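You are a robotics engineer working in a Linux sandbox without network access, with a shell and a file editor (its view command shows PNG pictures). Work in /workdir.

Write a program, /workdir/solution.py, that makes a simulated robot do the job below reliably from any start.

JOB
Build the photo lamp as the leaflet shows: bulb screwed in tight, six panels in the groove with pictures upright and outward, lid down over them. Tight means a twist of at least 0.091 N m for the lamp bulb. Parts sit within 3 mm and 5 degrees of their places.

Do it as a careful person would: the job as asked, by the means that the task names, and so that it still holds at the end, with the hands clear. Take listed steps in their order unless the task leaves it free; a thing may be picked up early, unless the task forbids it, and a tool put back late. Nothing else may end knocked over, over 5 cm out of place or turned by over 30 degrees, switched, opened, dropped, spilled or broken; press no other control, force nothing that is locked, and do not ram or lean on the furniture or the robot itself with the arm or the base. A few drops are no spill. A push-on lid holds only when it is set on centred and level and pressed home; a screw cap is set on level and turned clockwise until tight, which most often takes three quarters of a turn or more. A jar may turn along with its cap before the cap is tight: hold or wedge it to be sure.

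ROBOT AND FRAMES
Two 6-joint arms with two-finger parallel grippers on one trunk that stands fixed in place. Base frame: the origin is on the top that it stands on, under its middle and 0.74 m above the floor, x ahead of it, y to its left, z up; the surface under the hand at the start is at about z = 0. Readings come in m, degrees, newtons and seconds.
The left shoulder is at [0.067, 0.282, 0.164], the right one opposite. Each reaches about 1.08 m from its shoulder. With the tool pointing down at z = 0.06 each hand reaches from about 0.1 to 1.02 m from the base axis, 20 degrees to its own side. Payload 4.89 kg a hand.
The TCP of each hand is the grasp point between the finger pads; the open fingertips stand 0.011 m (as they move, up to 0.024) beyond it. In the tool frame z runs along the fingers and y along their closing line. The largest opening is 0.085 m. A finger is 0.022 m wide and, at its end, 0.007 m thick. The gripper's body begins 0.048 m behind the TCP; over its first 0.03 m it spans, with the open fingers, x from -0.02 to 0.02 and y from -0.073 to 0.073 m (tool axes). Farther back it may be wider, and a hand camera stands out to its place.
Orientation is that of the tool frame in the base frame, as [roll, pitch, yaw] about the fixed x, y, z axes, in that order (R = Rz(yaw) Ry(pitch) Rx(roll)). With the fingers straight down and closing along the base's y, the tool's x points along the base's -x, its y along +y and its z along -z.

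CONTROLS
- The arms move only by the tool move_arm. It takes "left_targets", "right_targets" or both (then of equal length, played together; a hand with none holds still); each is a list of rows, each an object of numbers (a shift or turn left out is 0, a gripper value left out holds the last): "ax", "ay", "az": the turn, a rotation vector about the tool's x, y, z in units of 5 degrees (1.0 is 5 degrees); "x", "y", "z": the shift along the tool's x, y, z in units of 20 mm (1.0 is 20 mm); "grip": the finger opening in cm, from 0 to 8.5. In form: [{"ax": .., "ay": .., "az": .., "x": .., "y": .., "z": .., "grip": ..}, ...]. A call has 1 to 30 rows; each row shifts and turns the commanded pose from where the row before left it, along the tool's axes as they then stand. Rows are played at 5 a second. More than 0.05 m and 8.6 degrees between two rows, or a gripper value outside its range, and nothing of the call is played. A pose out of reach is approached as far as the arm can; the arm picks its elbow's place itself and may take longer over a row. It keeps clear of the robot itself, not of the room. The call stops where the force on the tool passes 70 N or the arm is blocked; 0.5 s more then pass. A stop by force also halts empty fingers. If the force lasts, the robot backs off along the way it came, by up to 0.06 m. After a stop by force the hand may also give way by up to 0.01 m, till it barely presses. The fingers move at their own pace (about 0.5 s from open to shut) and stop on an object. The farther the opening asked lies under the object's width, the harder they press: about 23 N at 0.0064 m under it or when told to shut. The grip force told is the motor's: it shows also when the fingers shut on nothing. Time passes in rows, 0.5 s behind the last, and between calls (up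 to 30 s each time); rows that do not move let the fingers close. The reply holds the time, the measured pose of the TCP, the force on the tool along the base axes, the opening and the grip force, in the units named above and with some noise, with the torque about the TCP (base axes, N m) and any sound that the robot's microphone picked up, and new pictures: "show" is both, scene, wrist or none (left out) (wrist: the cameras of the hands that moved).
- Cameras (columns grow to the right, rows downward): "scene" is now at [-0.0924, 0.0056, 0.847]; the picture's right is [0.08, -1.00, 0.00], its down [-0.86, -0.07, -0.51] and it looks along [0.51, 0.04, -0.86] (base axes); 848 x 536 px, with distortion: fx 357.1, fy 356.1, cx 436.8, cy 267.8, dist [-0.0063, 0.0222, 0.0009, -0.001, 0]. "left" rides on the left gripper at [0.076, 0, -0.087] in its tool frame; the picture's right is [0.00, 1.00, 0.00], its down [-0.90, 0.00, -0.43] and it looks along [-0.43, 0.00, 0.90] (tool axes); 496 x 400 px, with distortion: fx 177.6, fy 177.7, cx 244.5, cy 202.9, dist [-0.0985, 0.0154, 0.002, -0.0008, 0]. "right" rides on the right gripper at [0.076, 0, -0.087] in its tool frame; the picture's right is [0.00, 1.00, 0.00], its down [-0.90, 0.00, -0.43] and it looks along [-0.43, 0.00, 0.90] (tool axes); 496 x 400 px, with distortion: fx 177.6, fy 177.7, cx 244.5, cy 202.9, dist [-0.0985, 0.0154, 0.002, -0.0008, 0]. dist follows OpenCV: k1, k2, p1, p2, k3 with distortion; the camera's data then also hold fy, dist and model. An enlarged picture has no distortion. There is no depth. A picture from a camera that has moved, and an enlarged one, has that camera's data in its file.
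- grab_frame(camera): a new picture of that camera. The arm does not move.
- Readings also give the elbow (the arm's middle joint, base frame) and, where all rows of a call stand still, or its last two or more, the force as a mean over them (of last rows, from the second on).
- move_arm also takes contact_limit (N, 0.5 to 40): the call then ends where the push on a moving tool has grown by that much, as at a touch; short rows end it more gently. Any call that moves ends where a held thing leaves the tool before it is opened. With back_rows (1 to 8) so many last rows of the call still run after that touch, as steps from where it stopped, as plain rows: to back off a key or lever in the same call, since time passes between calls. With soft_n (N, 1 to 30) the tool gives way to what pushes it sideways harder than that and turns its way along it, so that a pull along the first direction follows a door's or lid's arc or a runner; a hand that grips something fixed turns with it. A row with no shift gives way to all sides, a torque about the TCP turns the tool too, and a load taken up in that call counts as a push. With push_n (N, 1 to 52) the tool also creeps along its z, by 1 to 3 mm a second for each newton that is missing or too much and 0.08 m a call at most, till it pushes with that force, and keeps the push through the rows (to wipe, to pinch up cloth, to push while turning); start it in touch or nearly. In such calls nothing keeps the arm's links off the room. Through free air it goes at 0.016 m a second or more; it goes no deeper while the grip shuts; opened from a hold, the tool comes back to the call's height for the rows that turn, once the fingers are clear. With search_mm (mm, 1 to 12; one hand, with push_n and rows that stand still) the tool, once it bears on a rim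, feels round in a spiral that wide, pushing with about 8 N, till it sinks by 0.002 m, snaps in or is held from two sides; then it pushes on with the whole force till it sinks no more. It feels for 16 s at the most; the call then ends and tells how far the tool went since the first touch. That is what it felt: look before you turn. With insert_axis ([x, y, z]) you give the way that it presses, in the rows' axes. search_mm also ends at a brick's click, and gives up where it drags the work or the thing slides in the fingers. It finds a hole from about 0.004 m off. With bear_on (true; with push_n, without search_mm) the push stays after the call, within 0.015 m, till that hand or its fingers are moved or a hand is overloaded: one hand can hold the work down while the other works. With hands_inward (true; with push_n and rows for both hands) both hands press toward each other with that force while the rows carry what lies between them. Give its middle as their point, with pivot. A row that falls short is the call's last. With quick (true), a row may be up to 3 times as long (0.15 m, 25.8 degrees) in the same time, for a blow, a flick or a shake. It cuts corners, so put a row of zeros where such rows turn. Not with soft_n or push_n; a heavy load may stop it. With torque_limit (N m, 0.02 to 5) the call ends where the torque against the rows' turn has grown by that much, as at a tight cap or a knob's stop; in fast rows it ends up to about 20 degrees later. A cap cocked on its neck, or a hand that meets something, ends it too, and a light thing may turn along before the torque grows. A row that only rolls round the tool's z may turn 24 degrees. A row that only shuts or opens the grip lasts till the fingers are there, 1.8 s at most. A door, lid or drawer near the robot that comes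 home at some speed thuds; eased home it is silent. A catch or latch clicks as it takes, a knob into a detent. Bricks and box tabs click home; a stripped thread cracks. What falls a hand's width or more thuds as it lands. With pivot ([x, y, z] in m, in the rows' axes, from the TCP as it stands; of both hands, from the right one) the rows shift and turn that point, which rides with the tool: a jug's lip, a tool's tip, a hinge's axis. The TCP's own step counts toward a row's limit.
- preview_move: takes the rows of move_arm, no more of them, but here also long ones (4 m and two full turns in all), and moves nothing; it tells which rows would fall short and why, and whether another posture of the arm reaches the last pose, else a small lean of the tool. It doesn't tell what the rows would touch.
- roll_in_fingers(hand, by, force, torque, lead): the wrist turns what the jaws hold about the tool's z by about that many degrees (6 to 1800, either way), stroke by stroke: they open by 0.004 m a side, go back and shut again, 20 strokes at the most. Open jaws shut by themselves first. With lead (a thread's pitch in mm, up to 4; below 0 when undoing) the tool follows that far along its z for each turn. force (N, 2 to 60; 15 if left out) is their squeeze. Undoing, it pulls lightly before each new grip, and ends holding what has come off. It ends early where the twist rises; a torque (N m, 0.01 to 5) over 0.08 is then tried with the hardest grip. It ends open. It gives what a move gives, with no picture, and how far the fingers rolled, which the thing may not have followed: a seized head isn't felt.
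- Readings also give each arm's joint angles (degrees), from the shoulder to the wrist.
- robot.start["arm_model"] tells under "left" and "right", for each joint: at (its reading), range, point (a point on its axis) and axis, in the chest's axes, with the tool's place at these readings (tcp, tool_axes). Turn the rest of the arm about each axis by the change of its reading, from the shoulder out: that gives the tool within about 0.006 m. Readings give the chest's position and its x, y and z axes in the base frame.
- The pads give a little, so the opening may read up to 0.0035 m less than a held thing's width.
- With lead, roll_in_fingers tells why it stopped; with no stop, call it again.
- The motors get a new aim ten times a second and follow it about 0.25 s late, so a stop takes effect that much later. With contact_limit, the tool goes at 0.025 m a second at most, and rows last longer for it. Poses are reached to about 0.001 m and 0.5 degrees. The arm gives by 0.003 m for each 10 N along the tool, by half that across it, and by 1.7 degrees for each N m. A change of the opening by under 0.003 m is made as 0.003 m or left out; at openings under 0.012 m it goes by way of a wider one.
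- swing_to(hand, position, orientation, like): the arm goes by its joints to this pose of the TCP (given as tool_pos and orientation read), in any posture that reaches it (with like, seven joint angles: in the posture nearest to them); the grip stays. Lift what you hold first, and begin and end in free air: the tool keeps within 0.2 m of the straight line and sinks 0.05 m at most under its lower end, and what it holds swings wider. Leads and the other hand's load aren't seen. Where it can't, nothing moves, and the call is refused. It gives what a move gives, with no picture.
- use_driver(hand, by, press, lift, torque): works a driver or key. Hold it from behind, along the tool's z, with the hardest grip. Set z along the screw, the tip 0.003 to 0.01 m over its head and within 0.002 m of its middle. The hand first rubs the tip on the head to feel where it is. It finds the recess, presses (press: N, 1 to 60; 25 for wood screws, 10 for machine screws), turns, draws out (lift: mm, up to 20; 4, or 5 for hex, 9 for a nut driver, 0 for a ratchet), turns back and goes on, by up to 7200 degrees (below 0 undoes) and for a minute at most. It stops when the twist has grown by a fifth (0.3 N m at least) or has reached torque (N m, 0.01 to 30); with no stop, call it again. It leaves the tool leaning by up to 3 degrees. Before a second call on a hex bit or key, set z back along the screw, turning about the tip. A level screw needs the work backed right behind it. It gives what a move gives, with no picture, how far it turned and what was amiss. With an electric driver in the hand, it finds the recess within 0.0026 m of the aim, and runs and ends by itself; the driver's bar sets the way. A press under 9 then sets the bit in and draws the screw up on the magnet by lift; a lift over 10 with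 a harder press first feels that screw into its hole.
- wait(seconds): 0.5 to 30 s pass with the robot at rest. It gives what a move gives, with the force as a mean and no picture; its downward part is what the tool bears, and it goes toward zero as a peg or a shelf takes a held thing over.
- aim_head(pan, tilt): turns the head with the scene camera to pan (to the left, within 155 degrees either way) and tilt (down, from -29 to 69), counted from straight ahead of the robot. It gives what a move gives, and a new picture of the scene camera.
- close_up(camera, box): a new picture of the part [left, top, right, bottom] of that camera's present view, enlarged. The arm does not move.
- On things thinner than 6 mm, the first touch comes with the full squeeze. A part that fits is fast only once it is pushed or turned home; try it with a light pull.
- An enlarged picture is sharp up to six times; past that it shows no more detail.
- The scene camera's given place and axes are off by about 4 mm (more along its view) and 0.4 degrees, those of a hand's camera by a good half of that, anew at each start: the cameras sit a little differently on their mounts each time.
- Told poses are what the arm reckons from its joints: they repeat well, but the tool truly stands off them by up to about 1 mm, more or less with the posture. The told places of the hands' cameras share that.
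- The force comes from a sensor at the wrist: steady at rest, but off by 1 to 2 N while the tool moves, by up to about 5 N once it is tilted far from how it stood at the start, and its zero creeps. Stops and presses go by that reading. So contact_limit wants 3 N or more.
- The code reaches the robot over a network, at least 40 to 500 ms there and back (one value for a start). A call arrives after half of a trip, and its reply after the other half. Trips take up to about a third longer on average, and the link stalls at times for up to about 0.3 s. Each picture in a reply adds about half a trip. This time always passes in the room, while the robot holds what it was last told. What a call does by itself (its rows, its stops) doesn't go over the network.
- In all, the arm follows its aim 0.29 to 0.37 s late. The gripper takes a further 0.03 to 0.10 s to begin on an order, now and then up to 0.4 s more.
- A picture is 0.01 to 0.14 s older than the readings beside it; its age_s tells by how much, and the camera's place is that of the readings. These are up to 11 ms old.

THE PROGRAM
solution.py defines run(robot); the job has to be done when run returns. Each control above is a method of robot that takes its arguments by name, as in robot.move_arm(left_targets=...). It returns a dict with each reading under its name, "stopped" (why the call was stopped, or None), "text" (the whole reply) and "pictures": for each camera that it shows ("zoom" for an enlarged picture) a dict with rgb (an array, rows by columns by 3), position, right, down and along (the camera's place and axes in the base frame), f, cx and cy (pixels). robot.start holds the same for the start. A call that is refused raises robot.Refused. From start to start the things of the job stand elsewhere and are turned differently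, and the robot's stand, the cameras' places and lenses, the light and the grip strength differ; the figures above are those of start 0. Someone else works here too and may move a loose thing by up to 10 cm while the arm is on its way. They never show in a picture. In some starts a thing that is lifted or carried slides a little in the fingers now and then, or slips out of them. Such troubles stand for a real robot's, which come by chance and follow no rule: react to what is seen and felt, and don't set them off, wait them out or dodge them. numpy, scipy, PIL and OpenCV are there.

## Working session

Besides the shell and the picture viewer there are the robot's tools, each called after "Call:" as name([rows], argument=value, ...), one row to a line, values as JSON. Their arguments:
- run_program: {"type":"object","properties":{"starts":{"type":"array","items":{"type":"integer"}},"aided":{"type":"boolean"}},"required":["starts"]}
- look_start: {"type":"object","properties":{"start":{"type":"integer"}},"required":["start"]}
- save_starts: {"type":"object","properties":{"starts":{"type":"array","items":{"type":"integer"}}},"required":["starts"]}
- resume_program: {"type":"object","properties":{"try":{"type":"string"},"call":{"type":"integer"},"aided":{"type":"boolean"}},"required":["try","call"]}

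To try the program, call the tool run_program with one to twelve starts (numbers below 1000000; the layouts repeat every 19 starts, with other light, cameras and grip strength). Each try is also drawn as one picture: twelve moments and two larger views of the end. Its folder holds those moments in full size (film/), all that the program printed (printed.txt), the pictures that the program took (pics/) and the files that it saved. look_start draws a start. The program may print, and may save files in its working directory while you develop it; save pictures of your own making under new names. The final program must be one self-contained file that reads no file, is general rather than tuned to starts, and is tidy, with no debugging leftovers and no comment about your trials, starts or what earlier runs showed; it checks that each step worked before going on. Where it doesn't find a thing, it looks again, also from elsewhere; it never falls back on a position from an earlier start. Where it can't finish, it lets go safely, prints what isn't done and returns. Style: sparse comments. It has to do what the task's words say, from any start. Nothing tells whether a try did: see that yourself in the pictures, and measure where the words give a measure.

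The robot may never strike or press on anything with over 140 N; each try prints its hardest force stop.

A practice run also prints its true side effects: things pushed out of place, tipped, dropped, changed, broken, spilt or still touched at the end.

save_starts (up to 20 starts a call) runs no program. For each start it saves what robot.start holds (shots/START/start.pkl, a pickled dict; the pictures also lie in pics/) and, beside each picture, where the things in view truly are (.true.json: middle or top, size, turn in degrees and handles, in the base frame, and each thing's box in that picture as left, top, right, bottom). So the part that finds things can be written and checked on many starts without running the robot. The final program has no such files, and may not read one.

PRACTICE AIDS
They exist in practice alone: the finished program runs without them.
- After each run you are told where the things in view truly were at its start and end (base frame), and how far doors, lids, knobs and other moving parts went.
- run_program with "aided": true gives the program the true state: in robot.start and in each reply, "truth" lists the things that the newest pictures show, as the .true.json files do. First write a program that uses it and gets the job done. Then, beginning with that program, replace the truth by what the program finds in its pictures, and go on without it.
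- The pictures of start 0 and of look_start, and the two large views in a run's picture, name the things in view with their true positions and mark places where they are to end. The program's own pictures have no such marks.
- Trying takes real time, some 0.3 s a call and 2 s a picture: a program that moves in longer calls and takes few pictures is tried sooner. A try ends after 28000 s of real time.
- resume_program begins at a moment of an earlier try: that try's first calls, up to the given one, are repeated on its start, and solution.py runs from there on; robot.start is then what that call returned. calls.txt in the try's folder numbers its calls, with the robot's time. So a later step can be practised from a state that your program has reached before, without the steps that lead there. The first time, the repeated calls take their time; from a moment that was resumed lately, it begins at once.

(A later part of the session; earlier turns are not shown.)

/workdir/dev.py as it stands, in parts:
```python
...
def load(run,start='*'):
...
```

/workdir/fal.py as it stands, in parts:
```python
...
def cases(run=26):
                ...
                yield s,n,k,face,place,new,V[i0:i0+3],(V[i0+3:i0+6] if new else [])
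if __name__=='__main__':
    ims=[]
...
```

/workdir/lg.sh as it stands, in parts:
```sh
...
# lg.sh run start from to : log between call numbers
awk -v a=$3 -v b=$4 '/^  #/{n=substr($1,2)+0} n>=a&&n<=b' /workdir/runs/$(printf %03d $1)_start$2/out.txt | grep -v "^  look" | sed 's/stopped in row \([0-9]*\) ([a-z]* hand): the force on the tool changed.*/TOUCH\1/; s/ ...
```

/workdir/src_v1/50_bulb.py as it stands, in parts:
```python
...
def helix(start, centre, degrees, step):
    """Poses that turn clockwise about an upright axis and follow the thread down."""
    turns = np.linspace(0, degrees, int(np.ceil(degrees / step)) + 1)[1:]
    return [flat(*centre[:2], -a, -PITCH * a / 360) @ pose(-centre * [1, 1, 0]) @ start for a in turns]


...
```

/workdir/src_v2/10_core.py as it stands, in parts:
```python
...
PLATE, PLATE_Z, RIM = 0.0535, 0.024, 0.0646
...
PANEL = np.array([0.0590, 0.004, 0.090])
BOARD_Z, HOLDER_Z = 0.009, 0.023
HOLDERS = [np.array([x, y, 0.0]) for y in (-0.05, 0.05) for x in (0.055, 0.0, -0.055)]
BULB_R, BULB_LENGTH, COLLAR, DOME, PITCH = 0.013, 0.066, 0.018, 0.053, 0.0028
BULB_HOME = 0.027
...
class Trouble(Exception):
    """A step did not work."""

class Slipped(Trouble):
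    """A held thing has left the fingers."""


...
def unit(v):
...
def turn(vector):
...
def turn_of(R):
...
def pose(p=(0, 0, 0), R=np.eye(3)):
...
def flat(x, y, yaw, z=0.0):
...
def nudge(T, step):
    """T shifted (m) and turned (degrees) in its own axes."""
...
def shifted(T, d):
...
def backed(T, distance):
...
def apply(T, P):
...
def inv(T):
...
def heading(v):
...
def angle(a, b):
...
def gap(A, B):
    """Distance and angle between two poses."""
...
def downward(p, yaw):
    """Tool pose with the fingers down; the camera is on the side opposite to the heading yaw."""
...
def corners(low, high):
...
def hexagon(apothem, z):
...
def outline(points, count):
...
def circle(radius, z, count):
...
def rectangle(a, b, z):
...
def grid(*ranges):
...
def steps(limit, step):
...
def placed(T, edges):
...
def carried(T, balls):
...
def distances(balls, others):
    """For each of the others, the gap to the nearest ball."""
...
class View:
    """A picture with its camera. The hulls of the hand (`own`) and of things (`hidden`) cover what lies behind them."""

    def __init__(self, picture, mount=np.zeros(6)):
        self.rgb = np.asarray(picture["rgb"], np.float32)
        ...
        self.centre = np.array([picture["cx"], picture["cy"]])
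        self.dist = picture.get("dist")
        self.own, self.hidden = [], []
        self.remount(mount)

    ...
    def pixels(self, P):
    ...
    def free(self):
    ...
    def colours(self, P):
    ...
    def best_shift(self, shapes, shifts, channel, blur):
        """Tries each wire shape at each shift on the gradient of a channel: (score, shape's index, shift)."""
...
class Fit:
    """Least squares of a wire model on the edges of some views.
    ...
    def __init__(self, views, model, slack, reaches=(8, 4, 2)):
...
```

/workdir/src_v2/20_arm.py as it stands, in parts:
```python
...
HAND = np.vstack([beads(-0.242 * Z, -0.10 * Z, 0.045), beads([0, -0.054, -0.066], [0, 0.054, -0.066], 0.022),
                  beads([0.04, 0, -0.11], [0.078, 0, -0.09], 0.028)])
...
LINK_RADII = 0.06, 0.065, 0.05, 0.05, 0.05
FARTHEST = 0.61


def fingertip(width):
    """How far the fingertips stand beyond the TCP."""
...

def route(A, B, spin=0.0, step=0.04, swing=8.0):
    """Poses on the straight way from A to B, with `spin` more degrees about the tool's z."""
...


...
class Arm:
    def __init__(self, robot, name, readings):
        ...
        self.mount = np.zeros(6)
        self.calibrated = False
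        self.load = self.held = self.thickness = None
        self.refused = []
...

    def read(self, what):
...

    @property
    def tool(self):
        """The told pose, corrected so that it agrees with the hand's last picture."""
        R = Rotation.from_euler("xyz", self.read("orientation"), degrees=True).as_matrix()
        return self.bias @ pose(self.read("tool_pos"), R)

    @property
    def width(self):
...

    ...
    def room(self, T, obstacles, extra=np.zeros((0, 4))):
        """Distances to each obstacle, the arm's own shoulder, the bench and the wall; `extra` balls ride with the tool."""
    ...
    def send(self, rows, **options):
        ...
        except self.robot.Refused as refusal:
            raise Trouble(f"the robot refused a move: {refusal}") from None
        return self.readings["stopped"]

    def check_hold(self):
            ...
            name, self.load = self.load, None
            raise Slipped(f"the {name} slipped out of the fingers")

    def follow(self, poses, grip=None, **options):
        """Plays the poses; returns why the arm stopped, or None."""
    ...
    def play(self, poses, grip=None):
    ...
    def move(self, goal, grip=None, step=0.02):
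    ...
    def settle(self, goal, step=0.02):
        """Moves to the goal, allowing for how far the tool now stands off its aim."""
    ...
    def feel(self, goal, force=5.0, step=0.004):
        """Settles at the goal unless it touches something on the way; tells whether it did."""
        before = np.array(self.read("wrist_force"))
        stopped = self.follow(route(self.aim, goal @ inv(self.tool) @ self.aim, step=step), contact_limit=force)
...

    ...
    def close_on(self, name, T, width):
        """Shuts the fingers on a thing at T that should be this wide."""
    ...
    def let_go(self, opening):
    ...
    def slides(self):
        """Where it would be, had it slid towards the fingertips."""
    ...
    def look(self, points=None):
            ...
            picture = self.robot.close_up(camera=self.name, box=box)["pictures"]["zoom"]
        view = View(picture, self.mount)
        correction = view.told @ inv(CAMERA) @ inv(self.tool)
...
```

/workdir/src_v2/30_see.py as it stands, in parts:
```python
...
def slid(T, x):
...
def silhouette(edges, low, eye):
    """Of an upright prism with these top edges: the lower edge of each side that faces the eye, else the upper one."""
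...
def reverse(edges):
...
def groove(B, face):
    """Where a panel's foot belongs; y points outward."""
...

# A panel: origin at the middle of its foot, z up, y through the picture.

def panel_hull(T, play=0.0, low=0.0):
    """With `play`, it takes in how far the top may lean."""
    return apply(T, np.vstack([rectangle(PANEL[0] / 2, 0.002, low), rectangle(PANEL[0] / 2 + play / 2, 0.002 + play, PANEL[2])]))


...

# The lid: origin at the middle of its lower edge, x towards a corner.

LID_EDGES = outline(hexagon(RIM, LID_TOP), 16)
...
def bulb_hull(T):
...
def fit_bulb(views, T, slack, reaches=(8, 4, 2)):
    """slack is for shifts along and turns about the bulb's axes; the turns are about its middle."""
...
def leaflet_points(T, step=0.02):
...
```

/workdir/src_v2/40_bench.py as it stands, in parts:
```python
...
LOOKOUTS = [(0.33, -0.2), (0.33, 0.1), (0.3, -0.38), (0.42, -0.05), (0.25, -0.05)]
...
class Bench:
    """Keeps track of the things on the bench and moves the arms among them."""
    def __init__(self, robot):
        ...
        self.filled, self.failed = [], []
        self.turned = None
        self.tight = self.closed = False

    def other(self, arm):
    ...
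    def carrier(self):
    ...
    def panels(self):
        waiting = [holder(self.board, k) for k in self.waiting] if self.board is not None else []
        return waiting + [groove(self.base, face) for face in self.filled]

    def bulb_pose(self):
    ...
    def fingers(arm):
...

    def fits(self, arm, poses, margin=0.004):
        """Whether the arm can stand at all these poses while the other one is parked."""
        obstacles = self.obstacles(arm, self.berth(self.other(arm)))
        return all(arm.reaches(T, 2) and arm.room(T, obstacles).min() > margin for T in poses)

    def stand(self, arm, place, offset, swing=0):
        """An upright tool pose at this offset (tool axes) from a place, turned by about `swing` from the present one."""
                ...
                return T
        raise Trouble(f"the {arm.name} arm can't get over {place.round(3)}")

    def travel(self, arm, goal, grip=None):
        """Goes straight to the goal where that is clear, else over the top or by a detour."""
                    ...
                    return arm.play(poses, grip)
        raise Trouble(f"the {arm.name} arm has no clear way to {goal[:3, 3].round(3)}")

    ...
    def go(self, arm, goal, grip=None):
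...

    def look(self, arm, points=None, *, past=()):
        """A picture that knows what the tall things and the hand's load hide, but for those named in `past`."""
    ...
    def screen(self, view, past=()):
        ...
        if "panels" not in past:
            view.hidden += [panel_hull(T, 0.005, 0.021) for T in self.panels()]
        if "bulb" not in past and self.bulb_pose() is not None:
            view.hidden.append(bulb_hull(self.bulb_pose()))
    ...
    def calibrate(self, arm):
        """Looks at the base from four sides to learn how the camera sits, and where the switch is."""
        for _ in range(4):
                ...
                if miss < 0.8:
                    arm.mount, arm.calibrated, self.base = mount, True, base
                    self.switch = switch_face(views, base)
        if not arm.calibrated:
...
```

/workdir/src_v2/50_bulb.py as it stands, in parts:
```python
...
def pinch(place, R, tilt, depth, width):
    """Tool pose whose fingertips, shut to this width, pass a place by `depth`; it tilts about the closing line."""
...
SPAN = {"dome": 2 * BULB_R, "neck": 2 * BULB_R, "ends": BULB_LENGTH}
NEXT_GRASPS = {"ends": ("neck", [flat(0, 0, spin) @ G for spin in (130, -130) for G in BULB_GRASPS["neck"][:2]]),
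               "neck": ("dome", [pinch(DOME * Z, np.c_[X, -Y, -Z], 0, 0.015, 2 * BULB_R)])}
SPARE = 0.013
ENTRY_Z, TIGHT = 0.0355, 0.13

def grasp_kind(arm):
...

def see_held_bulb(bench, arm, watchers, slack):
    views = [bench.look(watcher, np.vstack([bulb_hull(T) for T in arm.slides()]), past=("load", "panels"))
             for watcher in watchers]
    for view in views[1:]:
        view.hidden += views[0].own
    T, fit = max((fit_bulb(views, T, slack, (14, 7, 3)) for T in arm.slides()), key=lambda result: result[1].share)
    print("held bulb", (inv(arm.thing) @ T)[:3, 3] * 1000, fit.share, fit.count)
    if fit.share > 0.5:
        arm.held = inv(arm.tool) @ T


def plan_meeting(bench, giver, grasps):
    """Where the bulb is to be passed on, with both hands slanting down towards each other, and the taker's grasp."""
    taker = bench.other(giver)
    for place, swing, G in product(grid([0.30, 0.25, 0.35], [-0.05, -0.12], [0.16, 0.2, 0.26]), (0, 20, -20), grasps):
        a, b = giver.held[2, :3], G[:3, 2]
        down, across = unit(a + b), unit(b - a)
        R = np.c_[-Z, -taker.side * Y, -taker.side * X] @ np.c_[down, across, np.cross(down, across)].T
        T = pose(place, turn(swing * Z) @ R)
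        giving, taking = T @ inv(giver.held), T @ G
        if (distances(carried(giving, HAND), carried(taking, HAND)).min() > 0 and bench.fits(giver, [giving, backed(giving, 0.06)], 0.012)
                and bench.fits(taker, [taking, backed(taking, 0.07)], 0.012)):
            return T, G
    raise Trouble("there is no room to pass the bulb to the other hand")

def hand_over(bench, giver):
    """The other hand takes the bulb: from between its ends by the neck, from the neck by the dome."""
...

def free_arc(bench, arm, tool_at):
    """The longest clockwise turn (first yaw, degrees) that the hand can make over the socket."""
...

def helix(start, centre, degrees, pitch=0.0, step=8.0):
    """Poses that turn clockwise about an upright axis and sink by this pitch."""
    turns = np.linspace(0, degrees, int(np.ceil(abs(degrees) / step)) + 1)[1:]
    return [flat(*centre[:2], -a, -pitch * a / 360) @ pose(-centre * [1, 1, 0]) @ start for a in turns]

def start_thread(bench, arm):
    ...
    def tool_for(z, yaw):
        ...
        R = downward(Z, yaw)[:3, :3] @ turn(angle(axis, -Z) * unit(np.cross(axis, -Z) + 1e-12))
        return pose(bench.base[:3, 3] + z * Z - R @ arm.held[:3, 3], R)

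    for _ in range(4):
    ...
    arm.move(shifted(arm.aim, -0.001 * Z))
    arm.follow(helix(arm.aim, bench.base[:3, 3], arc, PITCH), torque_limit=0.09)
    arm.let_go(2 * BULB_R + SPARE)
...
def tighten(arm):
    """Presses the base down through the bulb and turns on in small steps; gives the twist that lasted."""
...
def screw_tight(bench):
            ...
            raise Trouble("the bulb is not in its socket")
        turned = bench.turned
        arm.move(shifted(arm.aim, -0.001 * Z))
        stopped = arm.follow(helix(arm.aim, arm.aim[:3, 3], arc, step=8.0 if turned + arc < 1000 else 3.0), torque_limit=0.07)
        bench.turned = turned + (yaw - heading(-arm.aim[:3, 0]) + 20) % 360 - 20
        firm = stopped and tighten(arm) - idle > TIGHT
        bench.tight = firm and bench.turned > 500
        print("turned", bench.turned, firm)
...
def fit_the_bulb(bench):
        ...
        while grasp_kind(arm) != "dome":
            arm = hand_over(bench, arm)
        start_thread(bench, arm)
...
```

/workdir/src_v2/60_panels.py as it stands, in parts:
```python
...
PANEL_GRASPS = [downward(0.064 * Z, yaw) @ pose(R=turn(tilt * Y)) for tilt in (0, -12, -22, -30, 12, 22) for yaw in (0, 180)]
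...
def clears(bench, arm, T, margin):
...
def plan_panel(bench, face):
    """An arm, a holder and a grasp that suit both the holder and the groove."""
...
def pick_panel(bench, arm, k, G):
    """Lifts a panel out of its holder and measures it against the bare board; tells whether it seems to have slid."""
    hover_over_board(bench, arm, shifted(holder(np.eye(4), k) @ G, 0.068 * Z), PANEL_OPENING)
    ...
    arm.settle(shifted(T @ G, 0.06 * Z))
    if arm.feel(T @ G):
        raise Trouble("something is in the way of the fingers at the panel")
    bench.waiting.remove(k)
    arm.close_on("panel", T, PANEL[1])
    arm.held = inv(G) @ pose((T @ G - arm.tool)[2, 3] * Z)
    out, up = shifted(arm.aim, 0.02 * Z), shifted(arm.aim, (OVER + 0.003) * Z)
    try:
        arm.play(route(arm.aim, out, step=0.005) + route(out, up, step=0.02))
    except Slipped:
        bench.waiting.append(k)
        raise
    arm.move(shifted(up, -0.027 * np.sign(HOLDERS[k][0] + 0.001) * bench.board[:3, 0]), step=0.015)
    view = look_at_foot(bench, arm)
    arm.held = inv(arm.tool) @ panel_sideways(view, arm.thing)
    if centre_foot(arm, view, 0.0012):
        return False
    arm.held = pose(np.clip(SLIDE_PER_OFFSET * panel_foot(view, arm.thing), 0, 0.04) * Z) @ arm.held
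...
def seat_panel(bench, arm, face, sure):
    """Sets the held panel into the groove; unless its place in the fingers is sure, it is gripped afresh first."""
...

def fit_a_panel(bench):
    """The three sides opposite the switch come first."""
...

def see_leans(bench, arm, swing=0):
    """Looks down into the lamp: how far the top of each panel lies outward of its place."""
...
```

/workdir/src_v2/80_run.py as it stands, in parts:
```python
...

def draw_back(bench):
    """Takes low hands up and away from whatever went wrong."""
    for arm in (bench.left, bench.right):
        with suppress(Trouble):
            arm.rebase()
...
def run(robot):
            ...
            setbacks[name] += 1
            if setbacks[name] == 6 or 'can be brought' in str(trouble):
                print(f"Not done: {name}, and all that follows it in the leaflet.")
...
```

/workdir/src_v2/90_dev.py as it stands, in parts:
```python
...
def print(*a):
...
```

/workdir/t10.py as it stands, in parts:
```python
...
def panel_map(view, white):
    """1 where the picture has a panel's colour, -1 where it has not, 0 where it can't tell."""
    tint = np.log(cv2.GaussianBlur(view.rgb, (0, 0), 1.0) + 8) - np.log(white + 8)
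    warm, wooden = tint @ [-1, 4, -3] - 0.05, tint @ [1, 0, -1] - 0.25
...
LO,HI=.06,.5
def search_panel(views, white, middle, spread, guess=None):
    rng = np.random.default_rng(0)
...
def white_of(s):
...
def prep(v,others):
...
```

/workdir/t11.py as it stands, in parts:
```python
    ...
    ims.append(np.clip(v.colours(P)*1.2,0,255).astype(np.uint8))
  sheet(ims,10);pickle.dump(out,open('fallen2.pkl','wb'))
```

```bash
cd /workdir && python - <<'E'
import re
def sub(path,old,new,cnt=1):
    s=open(path).read();assert s.count(old)>=1,(path,old);open(path,'w').write(s.replace(old,new) if cnt==0 else s.replace(old,new,cnt))
# ---- seeing
sub('src/30_see.py','''# The lid: origin at the middle''','''def panel_skin(cell):
    """Points on a panel about its middle, each with its share of the surface as an outward vector."""
    counts = np.ceil(PANEL / cell).astype(int)
    parts = []
    for k, side in product(range(3), (0.5, -0.5)):
        P = grid(*([side] if i == k else (np.arange(n) + 0.5) / n - 0.5 for i, n in enumerate(counts))) * PANEL
        parts.append(np.c_[P, np.tile(2 * side * np.eye(3)[k] * PANEL[1] / PANEL[k] / len(P), (len(P), 1))])
    return np.vstack(parts)


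def panel_colours(view, white):
    """1 where the picture is warmer than the base's white but less so than wood, else -1; 0 where it is hidden."""
    tint = np.log(cv2.GaussianBlur(view.rgb, (0, 0), 1.0) + 8) - np.log(white + 8)
    return np.clip(np.minimum(tint @ [-1, 4, -3] - 0.05, 0.25 - tint @ [1, 0, -1]) / 0.03, -1, 1) * view.free()


def search_panel(views, white, middle, spread):
    """The pose of a loose panel that covers the most of its colour in all views, by breeding random guesses."""
    maps = [panel_colours(view, white) for view in views]

    def colour(P, blur):
        for view, image in zip(views, maps):
            u, v = np.moveaxis(np.clip(view.pixels(P).round(), 0, view.size - 1).astype(int), -1, 0)
            yield view.eye, cv2.GaussianBlur(image, (0, 0), blur * view.focal[0] / np.linalg.norm(view.eye - middle))[v, u]

    def cover(p, R, cell):
        skin = panel_skin(cell)
        P = p[:, None] + skin[:, :3] @ R.transpose(0, 2, 1)
        total = 0
        for eye, value in colour(P, cell / 4):
            facing = np.maximum(np.einsum("nij,ni->nj", R, unit(eye - p)) @ skin[:, 3:].T, 0)
            total += (value * facing * np.sum((eye - middle) ** 2) / ((eye - P) ** 2).sum(2)).sum(1)
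        return total / len(views) + 30 * np.minimum(P[..., 2].min(1) + 0.001, 0)

    rng = np.random.default_rng(0)
    p = grid(steps(spread, 0.006), steps(spread, 0.006), np.arange(0.002, 0.06, 0.008)) + middle * [1, 1, 0]
    p = p[rng.choice(np.argsort(-sum(value for _, value in colour(p, 0.01)))[:len(p) // 25 + 60], 20000)]
    angles = np.c_[rng.normal(0, 10, len(p)), rng.normal(90, 3 + 1200 * p[:, 2]), rng.uniform(0, 360, len(p))]
    R = Rotation.from_euler("yxz", angles, degrees=True).as_matrix()
    for size in np.geomspace(0.008, 0.0004, 18):
        cell = np.clip(4 * size, 0.004, 0.015)
        score = cover(p, R, cell)
        best = np.argsort(-score)[:int(size / 0.0001)]
        parents = rng.choice(best, int(100000 * cell))
        noise = rng.normal(0, size, (len(parents), 6)) * rng.random((len(parents), 1))
        p, R = np.r_[p[best], p[parents] + noise[:, :3]], np.r_[R[best], R[parents] @ turn(1500 * noise[:, 3:])]
    return score.max(), pose(p[0], R[0]) @ inv(PANEL_MIDDLE)


def panel_face(T, eye):
    """The face that the eye sees, in the panel's axes: x across it, y along it, z out of it."""
    side = np.sign(apply(inv(T), eye)[1])
    return PANEL_MIDDLE @ pose(side * PANEL[1] / 2 * Y, turn(-90 * side * X))


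def fit_panel(views, T, reaches=(5, 3, 2)):
    def moved(x):
        return nudge(T @ PANEL_MIDDLE, x) @ inv(PANEL_MIDDLE)

    edges, shapes = outline(rectangle(PANEL[0] / 2, PANEL[2] / 2, 0), 16), {}
    for view in views:
        face = panel_face(T, view.eye)
        shapes[view] = placed(face, silhouette(edges, -PANEL[1], apply(inv(T @ face), view.eye)))
    fit = Fit(views, lambda x, view: (placed(moved(x), shapes[view]), 0), [0.002] * 3 + [2] * 3, reaches)
    return moved(fit.x), fit


def read_panel(views, T):
    """The turn that puts the picture at +y and upright, or None. The margin under the picture is the wider one."""
    frame = reverse(outline(rectangle(0.0265, 0.0342, 0), 16))
    shifts = grid(steps(0.0015, 0.0005), [0.0], steps(0.004, 0.0002)) @ T[:3, :3].T
    sightings = []
    for view in views:
        face = panel_face(T, view.eye)
        score, _, shift = view.best_shift([placed(T @ face, frame)], shifts, brightness, 1.2)
        print("reading", round(score, 2), round(shift @ T[:3, 2] * 1000, 1), unit(apply(inv(T @ face), view.eye))[2].round(2))
        if score > 0.35 and unit(apply(inv(T @ face), view.eye))[2] > 0.55:
            sightings.append([face[1, 2], shift @ T[:3, 2]])
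    front, up = np.mean(sightings or [[0, 0]], axis=0)
    if abs(front) < 0.5 or not 0.0007 < abs(up) < 0.003:
        return None
    return PANEL_MIDDLE @ pose(R=np.diag(np.sign([front * up, front, up]))) @ inv(PANEL_MIDDLE)


# The lid: origin at the middle''')
sub('src/30_see.py','''y through the picture.

''','''y through the picture.

PANEL_MIDDLE = pose(PANEL[2] / 2 * Z)


''')
# ---- arm
sub('src/20_arm.py','''        self.calibrated = False
''','''        self.white = None
''')
sub('src/20_arm.py','''def route(A''','''def finger_room(T, points, shut, opened):
    """The gap between these points and the fingers on their way in along z, and from open to shut."""
    x, y, z = apply(inv(T), points).T
    tip = fingertip(shut)
    wide = np.interp(z, [-0.048, tip - 0.025, tip - 0.018], [0.02, 0.016, 0.011])
    outer = np.interp(z, [-0.063, -0.0265, tip - 0.025, tip], [0.073, *(opened / 2 + np.array([0.032, 0.012, 0.008]))])
    inner = np.interp(z, [-0.048, -0.02], [-0.01, shut / 2])
    return np.max([np.abs(x) - wide, np.abs(y) - outer, inner - np.abs(y), z - tip], axis=0).min()


def route(A''')
sub('src/20_arm.py','''    @property
    def width(self):''','''    @property
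    def calibrated(self):
        return self.white is not None

    @property
    def width(self):''')
# ---- bench
sub('src/40_bench.py','''        self.turned = None
''','''        self.turned = self.loose = self.mishap = None
        self.upright = True
''')
sub('src/40_bench.py','''        return waiting + [groove(self.base, face) for face in self.filled]
''','''        return waiting + [groove(self.base, face) for face in self.filled] + ([] if self.loose is None else [self.loose])
''')
sub('src/40_bench.py','''                    arm.mount, arm.calibrated, self.base = mount, True, base
''','''                    plate = apply(base, circle(0.035, PLATE_Z, 40)[:, :3])
                    arm.mount, self.base = mount, base
                    arm.white = np.median(np.vstack([view.colours(plate) for view in views]), axis=0)
''')
sub('src/40_bench.py','''how the camera sits, and where''','''how the camera sits and how it renders white, and where''')
sub('src/40_bench.py','''            view.hidden += [panel_hull(T, 0.005, 0.021) for T in self.panels()]
''','''            view.hidden += [panel_hull(T, 0.002) if T is self.loose else panel_hull(T, 0.005, 0.021) for T in self.panels()]
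''')
sub('src/40_bench.py','''    def fits(self, arm, poses, margin=0.004):''','''    def fits(self, arm, poses, margin=0.004, extra=np.zeros((0, 4))):''')
sub('src/40_bench.py','''arm.room(T, obstacles).min() > margin for T in poses)''','''arm.room(T, obstacles, extra).min() > margin for T in poses)''')
# generic hand-over
s=open('src/50_bulb.py').read()
a=s.index('def see_held_bulb');b=s.index('def free_arc')
s=s[:a]+'''def see_held_bulb(bench, arm, watchers, slack):
    views = [bench.look(watcher, np.vstack([bulb_hull(T) for T in arm.slides()]), past=("load", "panels"))
             for watcher in watchers]
    for view in views[1:]:
        view.hidden += views[0].own
    T, fit = max((fit_bulb(views, T, slack, (14, 7, 3)) for T in arm.slides()), key=lambda result: result[1].share)
    print("held bulb", (inv(arm.thing) @ T)[:3, 3] * 1000, fit.share, fit.count)
    if fit.share > 0.5:
        arm.held = inv(arm.tool) @ T


def pass_bulb(bench, giver):
    """The other hand takes the bulb: from between its ends by the neck, from the neck by the dome."""
    taker = bench.other(giver)
    kind, grasps = NEXT_GRASPS[grasp_kind(giver)]
    giver.held = giver.held @ flat(0, 0, heading(giver.held[2]))
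    G = bench.meet(giver, grasps)
    see_held_bulb(bench, giver, (giver, taker), [0.002, 0.001, 0.003, 1, 4])
    taker.take_from(giver, G, SPAN[kind])
    see_held_bulb(bench, taker, (taker, giver), [0.001, 0.0005, 0.001, 0.5, 2])
    return taker


'''+s[b:]
s=s.replace('arm = hand_over(bench, arm)','arm = pass_bulb(bench, arm)').replace('SPARE = 0.013\n','')
s=s.replace('''        turned = bench.turned
        arm.move(shifted(arm.aim, -0.001 * Z))
        stopped = arm.follow(helix(arm.aim, arm.aim[:3, 3], arc, step=8.0 if turned + arc < 1000 else 3.0), torque_limit=0.07)
        bench.turned = turned + (yaw - heading(-arm.aim[:3, 0]) + 20) % 360 - 20
        firm = stopped and tighten(arm) - idle > TIGHT
''','''        turned = bench.turned
        arm.move(shifted(arm.aim, -0.002 * Z))
        stopped = arm.follow(helix(arm.aim, arm.aim[:3, 3], arc, 8.0 if turned + arc < 1000 else 3.0), torque_limit=0.07)
        firm = stopped and tighten(arm) - idle > TIGHT
        bench.turned = turned + (yaw - heading(-arm.aim[:3, 0]) + 20) % 360 - 20
''').replace('''def helix(start, centre, degrees, pitch=0.0, step=8.0):
    """Poses that turn clockwise about an upright axis and sink by this pitch."""''','''def helix(start, centre, degrees, step=8.0):
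    """Poses that turn clockwise about an upright axis and sink with the thread."""''').replace('-pitch * a / 360','-PITCH * a / 360').replace('arc, PITCH), torque','arc), torque')
open('src/50_bulb.py','w').write(s)
sub('src/20_arm.py','FARTHEST = 0.61\n','FARTHEST = 0.61\nSPARE = 0.013\n')
sub('src/20_arm.py','''    @property
    def thing(self):''','''    def take_from(self, giver, G, width):
        """Grips what the other hand holds at G, where it is this wide; that hand lets go and draws back."""
        self.move(backed(giver.thing @ G, 0.035), width + SPARE)
        if self.feel(giver.thing @ G, 4.0) and gap(self.tool, giver.thing @ G)[0] > 0.003:
            raise Trouble(f"something is in the way of the fingers at the {giver.load}")
        self.close_on(giver.load, giver.thing, width)
        giver.let_go(giver.thickness + SPARE)
        giver.move(backed(giver.aim, 0.06), step=0.015)

    @property
    def thing(self):''')
sub('src/40_bench.py','''    def look(self, arm''','''    def plan_meeting(self, giver, grasps):
        """The giver's pose and the taker's grasp for passing a thing on, both hands slanting down towards each other."""
        taker = self.other(giver)
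        for G in grasps:
            D = giver.held @ G
            if distances(HAND, carried(D, HAND)).min() < 0:
                continue
            down, across = unit(D[:3, 2] + Z + 1e-6 * X), unit(D[:3, 2] - Z)
            R = np.c_[-Z, -taker.side * Y, -taker.side * X] @ np.c_[down, across, np.cross(down, across)].T
            for place, swing in product(grid([0.30, 0.25, 0.35], [-0.05, -0.12, 0.05], [0.18, 0.22, 0.27]), (0, 20, -20)):
                T = pose(place, turn(swing * Z) @ R)
                if (self.fits(giver, [T, backed(T, 0.06)], 0.012, self.fingers(giver))
                        and self.fits(taker, [T @ D, backed(T @ D, 0.07)], 0.012)):
                    return T, G
        raise Trouble(f"there is no room to pass the {giver.load} to the other hand")

    def meet(self, giver, grasps):
        """Brings the empty hand up to what the giver holds; tells for which of the grasps."""
        T, G = self.plan_meeting(giver, grasps)
        self.go(giver, T)
        self.travel(self.other(giver), backed(T @ giver.held @ G, 0.06), 0.085)
        return G

    def look(self, arm''')
# ---- panels
s=open('src/60_panels.py').read()
s=s.replace('''    try:
        arm.play(route(arm.aim, out, step=0.005) + route(out, up, step=0.02))
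    except Slipped:
        bench.waiting.append(k)
        raise
''','''    arm.play(route(arm.aim, out, step=0.005) + route(out, up, step=0.02))
''').replace('''    if arm.feel(T @ G):
        raise Trouble("something is in the way of the fingers at the panel")
    bench.waiting.remove(k)
''','''    bench.waiting.remove(k)
    if arm.feel(T @ G):
        raise Trouble("something is in the way of the fingers at the panel")
''')
a=s.index('def fit_a_panel');b=s.index('def see_leans')
open('src/60_panels.py','w').write(s[:a].rstrip()+'\n\n\n')
open('src/66_leans.py','w').write('# ---------------------------------------------------------------- panels that lean\n\n'+s[b:].rstrip()+'\n\n\n')
E
cat > src/63_loose.py <<'E'
# ---------------------------------------------------------------- a panel that has come loose

def side_grasp(face, along, tilt, flip):
    """Tool pose across a panel's width, coming from one of its faces."""
    return pinch(along * Z, np.c_[-flip * face * Z, flip * X, -face * Y], tilt, SIDE_DEPTH, PANEL[0])


SIDE_DEPTH = 0.008
SIDE_GRASPS = [side_grasp(face, along, tilt, flip) for tilt in (0, 15, -15, 30, -30, 45, -45)
               for along in (0.045, 0.032, 0.058, 0.018, 0.072, 0.008, 0.082) for face in (1, -1) for flip in (face, -face)]
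FOOT_GRASPS = [pose(PANEL[2] * Z, turn(180 * Y)) @ G for G in PANEL_GRASPS]


def span(G):
    """How wide a panel is between the fingers of this grasp."""
    return PANEL[np.abs(G[:2, 1]).argmax()]


def locate_panel(bench):
    """Looks for a panel that is in no holder and no groove, first where things went wrong."""
    def look_round(place, offset, spread):
        views = []
        for swing in (0, 120, 120):
            with suppress(Trouble):
                arm = next((arm for arm in (bench.left, bench.right) if bench.fits(arm, [downward(place + 0.3 * Z, 0)])), bench.left)
                bench.go(arm, bench.stand(arm, place, offset, swing), 0.085)
                views.append(bench.look(arm, place + corners([-spread, -spread, 0], [spread, spread, 0.07])))
                views[-1].hidden.append(leaflet_points(bench.leaflet))
                views[-1].white = arm.white
        return views

    bench.loose = None
    for x, y, *_ in [bench.mishap, bench.board[:3, 3], bench.base[:3, 3], *LOOKOUTS]:
        place = np.array([x, y, 0.0])
        for offset, spread in (([0, 0, -0.3], 0.17), ([0.04, 0, -0.19], 0.024)):
            views = look_round(place, offset, spread + 0.04)
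            cover, T = search_panel(views, place, spread) if len(views) > 1 else (0, None)
            print("search", place, len(views), cover, T is not None and apply(T, 0.045 * Z))
            if cover < 0.08:
                break
            place = (T @ PANEL_MIDDLE)[:3, 3] * [1, 1, 0]
        else:
            T, fit = fit_panel(views, T)
            print("LOOSE", apply(T, 0.045 * Z), T[:3, 1], T[:3, 2], fit.share, fit.count)
            if fit.share > 0.5 and fit.count > 35:
                righting = read_panel(views, T)
                bench.upright = righting is not None
                bench.loose = T @ righting if bench.upright else T
                return


def surroundings(bench):
    """Points on the tops of the things that the fingers may meet beside the loose panel."""
    board = [grid(steps(0.075, 0.003), steps(0.098, 0.003), [BOARD_Z])]
    board += [grid(steps(0.009, 0.003), steps(0.036, 0.003), [HOLDER_Z]) + h for h in HOLDERS]
    base = [outline(hexagon(r, PLATE_Z), 30)[:, :3] for r in np.arange(RIM, 0.01, -0.003)]
    base += [circle(BULB_R, z, 20)[:, :3] for z in np.arange(PLATE_Z, BULB_HOME + BULB_LENGTH, 0.004)]
    parts = [apply(bench.board, np.vstack(board)), apply(bench.base, np.vstack(base)), leaflet_points(bench.leaflet, 0.008),
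             grid(steps(0.12, 0.004), steps(0.12, 0.004), [0.0]) + bench.loose[:3, 3] * [1, 1, 0]]
    parts += [apply(T @ PANEL_MIDDLE, panel_skin(0.005)[:, :3]) for T in bench.panels() if T is not bench.loose]
    if bench.lid is not None:
        parts.append(apply(bench.lid, LID_EDGES[:, :3]))
    points = np.vstack(parts)
    return points[np.linalg.norm(points - (bench.loose @ PANEL_MIDDLE)[:3, 3], axis=1) < 0.15]


def seating_grasps(bench, arm, face):
    return [G for G in PANEL_GRASPS if clears(bench, arm, groove(bench.base, face) @ G, 0.006)]


def plan_loose(bench, face):
    """An arm and a grasp, or None. A hand that takes the panel by its sides passes it to the one that seats it."""
    points = surroundings(bench)
    seaters = [arm for arm in (bench.left, bench.right) if seating_grasps(bench, arm, face)]
    for margin, G in product((0.0015, -0.001), PANEL_GRASPS + SIDE_GRASPS + FOOT_GRASPS):
        grasp, by_sides = bench.loose @ G, span(G) == PANEL[0]
        least = backed(grasp, SIDE_DEPTH * by_sides)
        if grasp[2, 2] < -0.7 and finger_room(least, points, span(G), span(G) + SPARE) > margin:
            for arm in map(bench.other, seaters) if by_sides else seaters:
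                if bench.fits(arm, [grasp, backed(grasp, 0.06), backed(grasp, 0.1), shifted(grasp, 0.12 * Z)]):
                    return arm, G
    return None


def pick_loose(bench, arm, G):
    """The fingers go down till they touch what the panel lies on, and rise by as much as they lengthen in shutting."""
    T, grasp, width = bench.loose, bench.loose @ G, span(G)
    bench.go(arm, backed(grasp, 0.1), width + SPARE)
    arm.settle(backed(grasp, 0.06))
    arm.refused.append(grasp)
    arm.feel(backed(grasp, 0.015), 4.0)
    if gap(arm.tool, grasp)[0] > 0.018:
        raise Trouble("something is in the way of the fingers at the panel")
    if arm.feel(backed(grasp, -0.002), 4.0, 0.0015):
        arm.move(backed(arm.aim, fingertip(width) - fingertip(width + SPARE)))
    print("loose grasp", (inv(grasp) @ arm.tool)[:3, 3] * 1000, arm.read("wrist_force"))
    arm.close_on("panel", T, width)
    arm.refused.pop()
    arm.held = pose((inv(arm.tool) @ grasp)[2, 3] * Z) @ inv(G)
    bench.loose = None
    out = shifted(arm.aim, 0.025 * Z)
    arm.play(route(arm.aim, out, step=0.004) + route(out, shifted(out, 0.11 * Z), step=0.015))


def see_held_panel(bench, arm, watchers):
    views = [bench.look(watcher, np.vstack([panel_hull(T, 0.008) for T in arm.slides()]), past=("load", "panels", "bulb"))
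             for watcher in watchers]
    T, fit = max((fit_panel(views, T, (8, 4, 2)) for T in arm.slides()), key=lambda result: result[1].count)
    print("held loose", (inv(arm.thing) @ T)[:3, 3] * 1000, turn_of((inv(arm.thing) @ T)[:3, :3]), fit.share, fit.count)
    if fit.share > 0.45:
        arm.held = inv(arm.tool) @ T
    return views


def read_held_panel(bench, arm):
    """Shows the faces to the other hand's camera till it is clear where the picture and its top are."""
    shows = [backed(side_grasp(face, 0.045, tilt, flip), 0.03) for tilt in (40, 15) for face in (1, -1) for flip in (1, -1)]
    for G in sorted(shows, key=lambda G: (arm.held @ G)[2, 2] > 0.1):
        with suppress(Blocked):
            bench.meet(arm, [G])
            righting = read_panel(see_held_panel(bench, arm, [bench.other(arm)]), arm.thing)
            if righting is not None:
                arm.held, bench.upright = arm.held @ righting, True
                return
    raise Trouble("can't make out the panel's picture")


def pass_panel(bench, giver, face):
    """From its sides the other hand takes the panel by the top, or else by the foot; from an end by the sides."""
    taker = bench.other(giver)
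    grasps = seating_grasps(bench, taker, face) + FOOT_GRASPS[:2] if giver.thickness == PANEL[0] else SIDE_GRASPS[:4]
    G = bench.meet(giver, grasps)
    see_held_panel(bench, giver, (giver, taker))
    taker.take_from(giver, G, span(G))
    return taker


def fit_a_panel(bench):
    """The three sides opposite the switch come first. A loose panel that can't be gripped is left for later."""
    face = next(face for face in (bench.switch + np.array([3, 2, 4, 1, 5, 0])) % 6 if face not in bench.filled)
    if bench.carrier() is None and len(bench.filled) + len(bench.waiting) < 6:
        locate_panel(bench)
        plan = bench.loose is not None and plan_loose(bench, face)
        if plan:
            print("PLAN", plan[0].name, span(plan[1]), plan[1][:3, 3], plan[1][:3, 2], bench.upright)
            pick_loose(bench, *plan)
    arm = bench.carrier()
    if arm is None:
        arm, k, G = plan_panel(bench, face)
        print("PANEL", face, arm.name, k, turn_of(G[:3, :3]))
        bench.upright = True
        return seat_panel(bench, arm, face, pick_panel(bench, arm, k, G))
    if not bench.upright:
        read_held_panel(bench, arm)
    for _ in range(5):
        if arm.thickness == PANEL[1] and arm.held[2, 2] < 0 and clears(bench, arm, groove(bench.base, face) @ inv(arm.held), 0.002):
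            return seat_panel(bench, arm, face, False)
        arm = pass_panel(bench, arm, face)
    raise Trouble("can't get hold of the panel by its top")


E
python - <<'E'
def sub(path,old,new,cnt=1):
    s=open(path).read();assert s.count(old)>=1,(path,old);open(path,'w').write(s.replace(old,new) if cnt==0 else s.replace(old,new,cnt))
import os;os.chdir('/workdir')
sub('src/60_panels.py','tells whether it seems to have slid.','tells whether it sits as it was gripped.')
sub('src/60_panels.py','''0.0012):
        return False''','''0.0012):
        return True''')
sub('src/60_panels.py','''@ arm.held
    return True''','''@ arm.held
    return False''')
sub('src/30_see.py','def panel_colours(view, white):','def panel_colours(view):')
sub('src/30_see.py','np.log(white + 8)','np.log(view.white + 8)')
sub('src/30_see.py','def search_panel(views, white, middle','def search_panel(views, middle')
sub('src/30_see.py','panel_colours(view, white) for','panel_colours(view) for')
sub('src/63_loose.py','                views[-1].white = arm.white\n','')
sub('src/10_core.py','def __init__(self, picture, mount=np.zeros(6)):','def __init__(self, picture, mount=np.zeros(6), white=None):')
sub('src/10_core.py','        self.dist = picture.get("dist")\n','        self.dist, self.white = picture.get("dist"), white\n')
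sub('src/20_arm.py','View(picture, self.mount)','View(picture, self.mount, self.white)')
sub('src/10_core.py','''class Slipped(Trouble):
    """A held thing has left the fingers."""''','''class Blocked(Trouble):
    """No pose or way could be planned; nothing has gone wrong with the things."""''')
sub('src/20_arm.py','raise Slipped(','raise Trouble(')
sub('src/40_bench.py','''raise Trouble(f"the {arm.name} arm can't get over''','''raise Blocked(f"the {arm.name} arm can't get over''')
sub('src/40_bench.py','''raise Trouble(f"the {arm.name} arm has no clear''','''raise Blocked(f"the {arm.name} arm has no clear''')
sub('src/40_bench.py','''raise Trouble(f"there is no room to pass''','''raise Blocked(f"there is no room to pass''')
sub('src/63_loose.py','with suppress(Trouble):','with suppress(Blocked):')
sub('src/80_run.py','''            draw_back(bench)
''','''            bench.mishap = min(bench.left.aim[:3, 3], bench.right.aim[:3, 3], key=lambda place: place[2])
            draw_back(bench)
''')
sub('src/80_run.py',''' == 6 or 'can be brought' in str(trouble):''',''' == 8:''')
E
grep -n Slipped src/*.py
cat > t12.py <<'E'
from fal import *
import time,t10
class R: pass
def bench_of(run,s,state):
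    st=pickle.load(open(f'shots/{s%19}/start.pkl','rb'));r=R();r.start=st;b=Bench(r);b.__dict__.update(state);return b
if __name__=='__main__':
  done={};res={}
  for s,n,k,face,place,new,A,B in cases():
    w=t10.white_of(s);oth=done.setdefault(s,[])
    for v in A+B: t10.prep(v,oth);v.white=w
    c0=np.array(new[0]['centre']);t=time.time()
    ca,T=search_panel(A,place,.17);c=apply(T,.045*Z);ea=(c-c0)*1000
    if np.linalg.norm(ea)>40: c=c0
    cb,T=search_panel(B,c*[1,1,0],.024);T,fit=fit_panel(B,T);oth.append(T);res[s,n]=T
    b=bench_of(26,s,B[0].state);b.loose=T;b.tight=True;b.turned=1000;t1=time.time()-t;t=time.time()
    fc=next(f for f in (b.switch+np.array([3,2,4,1,5,0]))%6 if f not in b.filled)
    p=plan_loose(b,fc)
    print(f'{s}/{n} A{ca:.2f}',ea.round(0),f'B{cb:.2f}',((apply(T,.045*Z)-c0)*1000).round(1),f'{angle(T[:3,2],np.sign(T[2,2])*Z):.0f}/{new[0]["tilt"]} {fit.share:.2f} {fit.count}',p and (p[0].name,span(p[1]),p[1][2,3].round(3),round(angle((T@p[1])[:3,2],-Z))),f'{t1:.1f}s {time.time()-t:.1f}s')
  pickle.dump(res,open('fallen2.pkl','wb'))
E
python t12.py
```

```text
0/0 A0.79 [-0.  0. -3.] B0.92 [-0.1 -1.2 -0.9] 90/90 0.88 169 None 2.8s 0.1s
0/2 A0.14 [ 1. -0.  3.] B0.29 [ 1.5 -1.8 -0.2] 8/10 0.64 90 None 2.8s 0.1s
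1/0 A0.97 [ 4. -0.  4.] B0.98 [-0.5 -0.5  0.7] 73/106 0.89 171 ('left', 0.059, 0.045, 17) 2.8s 0.1s
1/2 A0.16 [ 1. -1.  1.] B0.21 [ 2.9 -1.5 -1.6] 19/16 0.69 72 None 2.9s 0.1s
1/4 A0.36 [  0. -15.  24.] B0.98 [ 0.1 -0.5  0.6] 89/90 0.76 127 ('right', 0.059, 0.042, 16) 2.8s 0.1s
12/0 A0.89 [ 1. -0.  2.] B0.87 [ 0.1 -0.9 -0.5] 89/90 0.70 134 None 2.8s 0.1s
12/2 A0.30 [0. 1. 7.] B0.43 [0.3 0.4 0.2] 4/4 0.64 122 ('left', 0.004, 0.064, 4) 2.7s 0.1s
12/4 A0.29 [ 204. -125.   12.] B0.35 [ 3.  -0.1 -0.5] 2/5 0.60 115 ('left', 0.004, 0.064, 2) 2.7s 0.1s
13/0 A0.92 [ 3.  1. -2.] B0.90 [0.1 0.7 0.6] 70/108 0.74 142 ('right', 0.059, 0.015, 5) 2.9s 0.1s
13/2 A0.89 [ 0.  0. -1.] B0.92 [-0.2 -0.4  0.5] 90/90 0.73 141 None 2.8s 0.1s
13/4 A0.21 [  66. -173.  -50.] B0.25 [ 3.   0.2 -1.1] 3/1 0.60 81 ('left', 0.004, 0.026, 3) 2.6s 0.1s
16/0 A0.80 [-1. -1. -0.] B0.90 [-0.5  0.6  0.1] 90/90 0.92 176 ('right', 0.059, 0.018, 1) 2.6s 0.1s
16/2 A0.20 [ 2. -1. -2.] B0.38 [0.9 0.7 0.7] 2/3 0.71 90 ('left', 0.004, 0.064, 2) 2.5s 0.1s
16/4 A1.07 [ 25. 179. -38.] B0.02 [-0.1  0.9  1.4] 4/3 0.76 41 None 2.5s 0.0s
3/0 A1.10 [ 0. -1.  3.] B1.11 [ 0.1 -0.   0.5] 90/90 0.79 152 ('right', 0.059, 0.045, 0) 2.6s 0.1s
3/2 A0.75 [ 2. -1. -1.] B0.84 [ 0.3 -0.5 -0.3] 89/90 0.71 116 None 2.7s 0.1s
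3/4 A0.32 [-2.  2. 10.] B0.31 [-0.  -0.6  2. ] 85/94 0.87 69 ('right', 0.059, 0.045, 5) 2.7s 0.1s
5/0 A0.96 [2. 1. 1.] B0.99 [-1.6  0.5  0.2] 73/106 0.70 135 None 2.6s 0.3s
5/2 A0.78 [-4.  0.  0.] B0.98 [-1.1  0.4  0.6] 81/98 0.74 142 ('right', 0.059, 0.032, 9) 2.7s 0.1s
5/4 A0.48 [-1. -0. -2.] B0.47 [-1.1 -0.4 -0.5] 26/26 0.77 101 ('left', 0.059, 0.051, 34) 2.7s 0.1s
7/0 A0.89 [ 0. -1. -1.] B0.86 [ 0.8 -1.4  0.2] 83/97 0.86 130 ('right', 0.059, 0.045, 16) 2.8s 0.1s
7/2 A0.27 [ 0. -3.  7.] B0.44 [ 1.2 -1.6  0.6] 89/90 0.70 105 None 2.7s 0.1s
7/4 A0.91 [ 1. -1. -1.] B0.95 [ 0.2 -1.7  0.1] 89/91 0.76 145 ('right', 0.059, 0.072, 11) 2.8s 0.1s
```

```bash
cd /workdir && cat > t13.py <<'E'
from t12 import *
res=pickle.load(open('fallen2.pkl','rb'))
for s,n,k,face,place,new,A,B in cases():
    b=bench_of(26,s,B[0].state);b.loose=res[s,n];b.tight=True;b.turned=1000
    fc=next(f for f in (b.switch+np.array([3,2,4,1,5,0]))%6 if f not in b.filled)
    if plan_loose(b,fc): continue
    pts=surroundings(b);GS=[G for G in PANEL_GRASPS+SIDE_GRASPS+FOOT_GRASPS if (b.loose@G)[2,2]<-.7]
    room=np.array([finger_room(backed(b.loose@G,SIDE_DEPTH*(span(G)>.01)),pts,span(G),span(G)+SPARE) for G in GS])
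    ok=[b.loose@G for G,r in zip(GS,room) if r>-.001]
    print(s,n,apply(b.loose,.045*Z).round(3),len(GS),'best room',room.max().round(4),len(ok),[(a.name,len(seating_grasps(b,a,fc)),sum(b.fits(a,[g]) for g in ok),sum(b.fits(a,[g, backed(g, 0.06), backed(g, 0.1), shifted(g, 0.12 * Z)]) for g in ok)) for a in (b.left,b.right)])
E
python t13.py
```

```text
0 0 [0.119 0.11  0.012] 70 best room -0.0028 0 [('left', 12, 0, 0), ('right', 11, 0, 0)]
0 2 [0.245 0.208 0.053] 26 best room 0.0098 8 [('left', 11, 0, 0), ('right', 11, 0, 0)]
1 2 [ 0.231 -0.013  0.05 ] 40 best room 0.0063 14 [('left', 11, 2, 0), ('right', 8, 6, 0)]
12 0 [0.264 0.071 0.001] 84 best room -0.0067 0 [('left', 12, 0, 0), ('right', 12, 0, 0)]
13 2 [0.427 0.003 0.002] 98 best room -0.0013 0 [('left', 11, 0, 0), ('right', 11, 0, 0)]
16 4 [0.202 0.008 0.07 ] 26 best room 0.0179 24 [('left', 0, 12, 12), ('right', 0, 12, 12)]
3 2 [ 0.246 -0.018  0.018] 70 best room -0.0034 0 [('left', 12, 0, 0), ('right', 10, 0, 0)]
5 0 [0.137 0.225 0.014] 70 best room 0.0132 64 [('left', 11, 0, 0), ('right', 11, 0, 0)]Traceback (most recent call last):
  File "/workdir/t13.py", line 10, in <module>
    print(s,n,apply(b.loose,.045*Z).round(3),len(GS),'best room',room.max().round(4),len(ok),[(a.name,len(seating_grasps(b,a,fc)),sum(b.fits(a,[g]) for g in ok),sum(b.fits(a,[g, backed(g, 0.06), backed(g, 0.1), shifted(g, 0.12 * Z)]) for g in ok)) for a in (b.left,b.right)])
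                                                                 ~~~~~~~~^^
    return umr_maximum(a, axis, None, out, keepdims, initial, where)
ValueError: zero-size array to reduction operation maximum which has no identity
```

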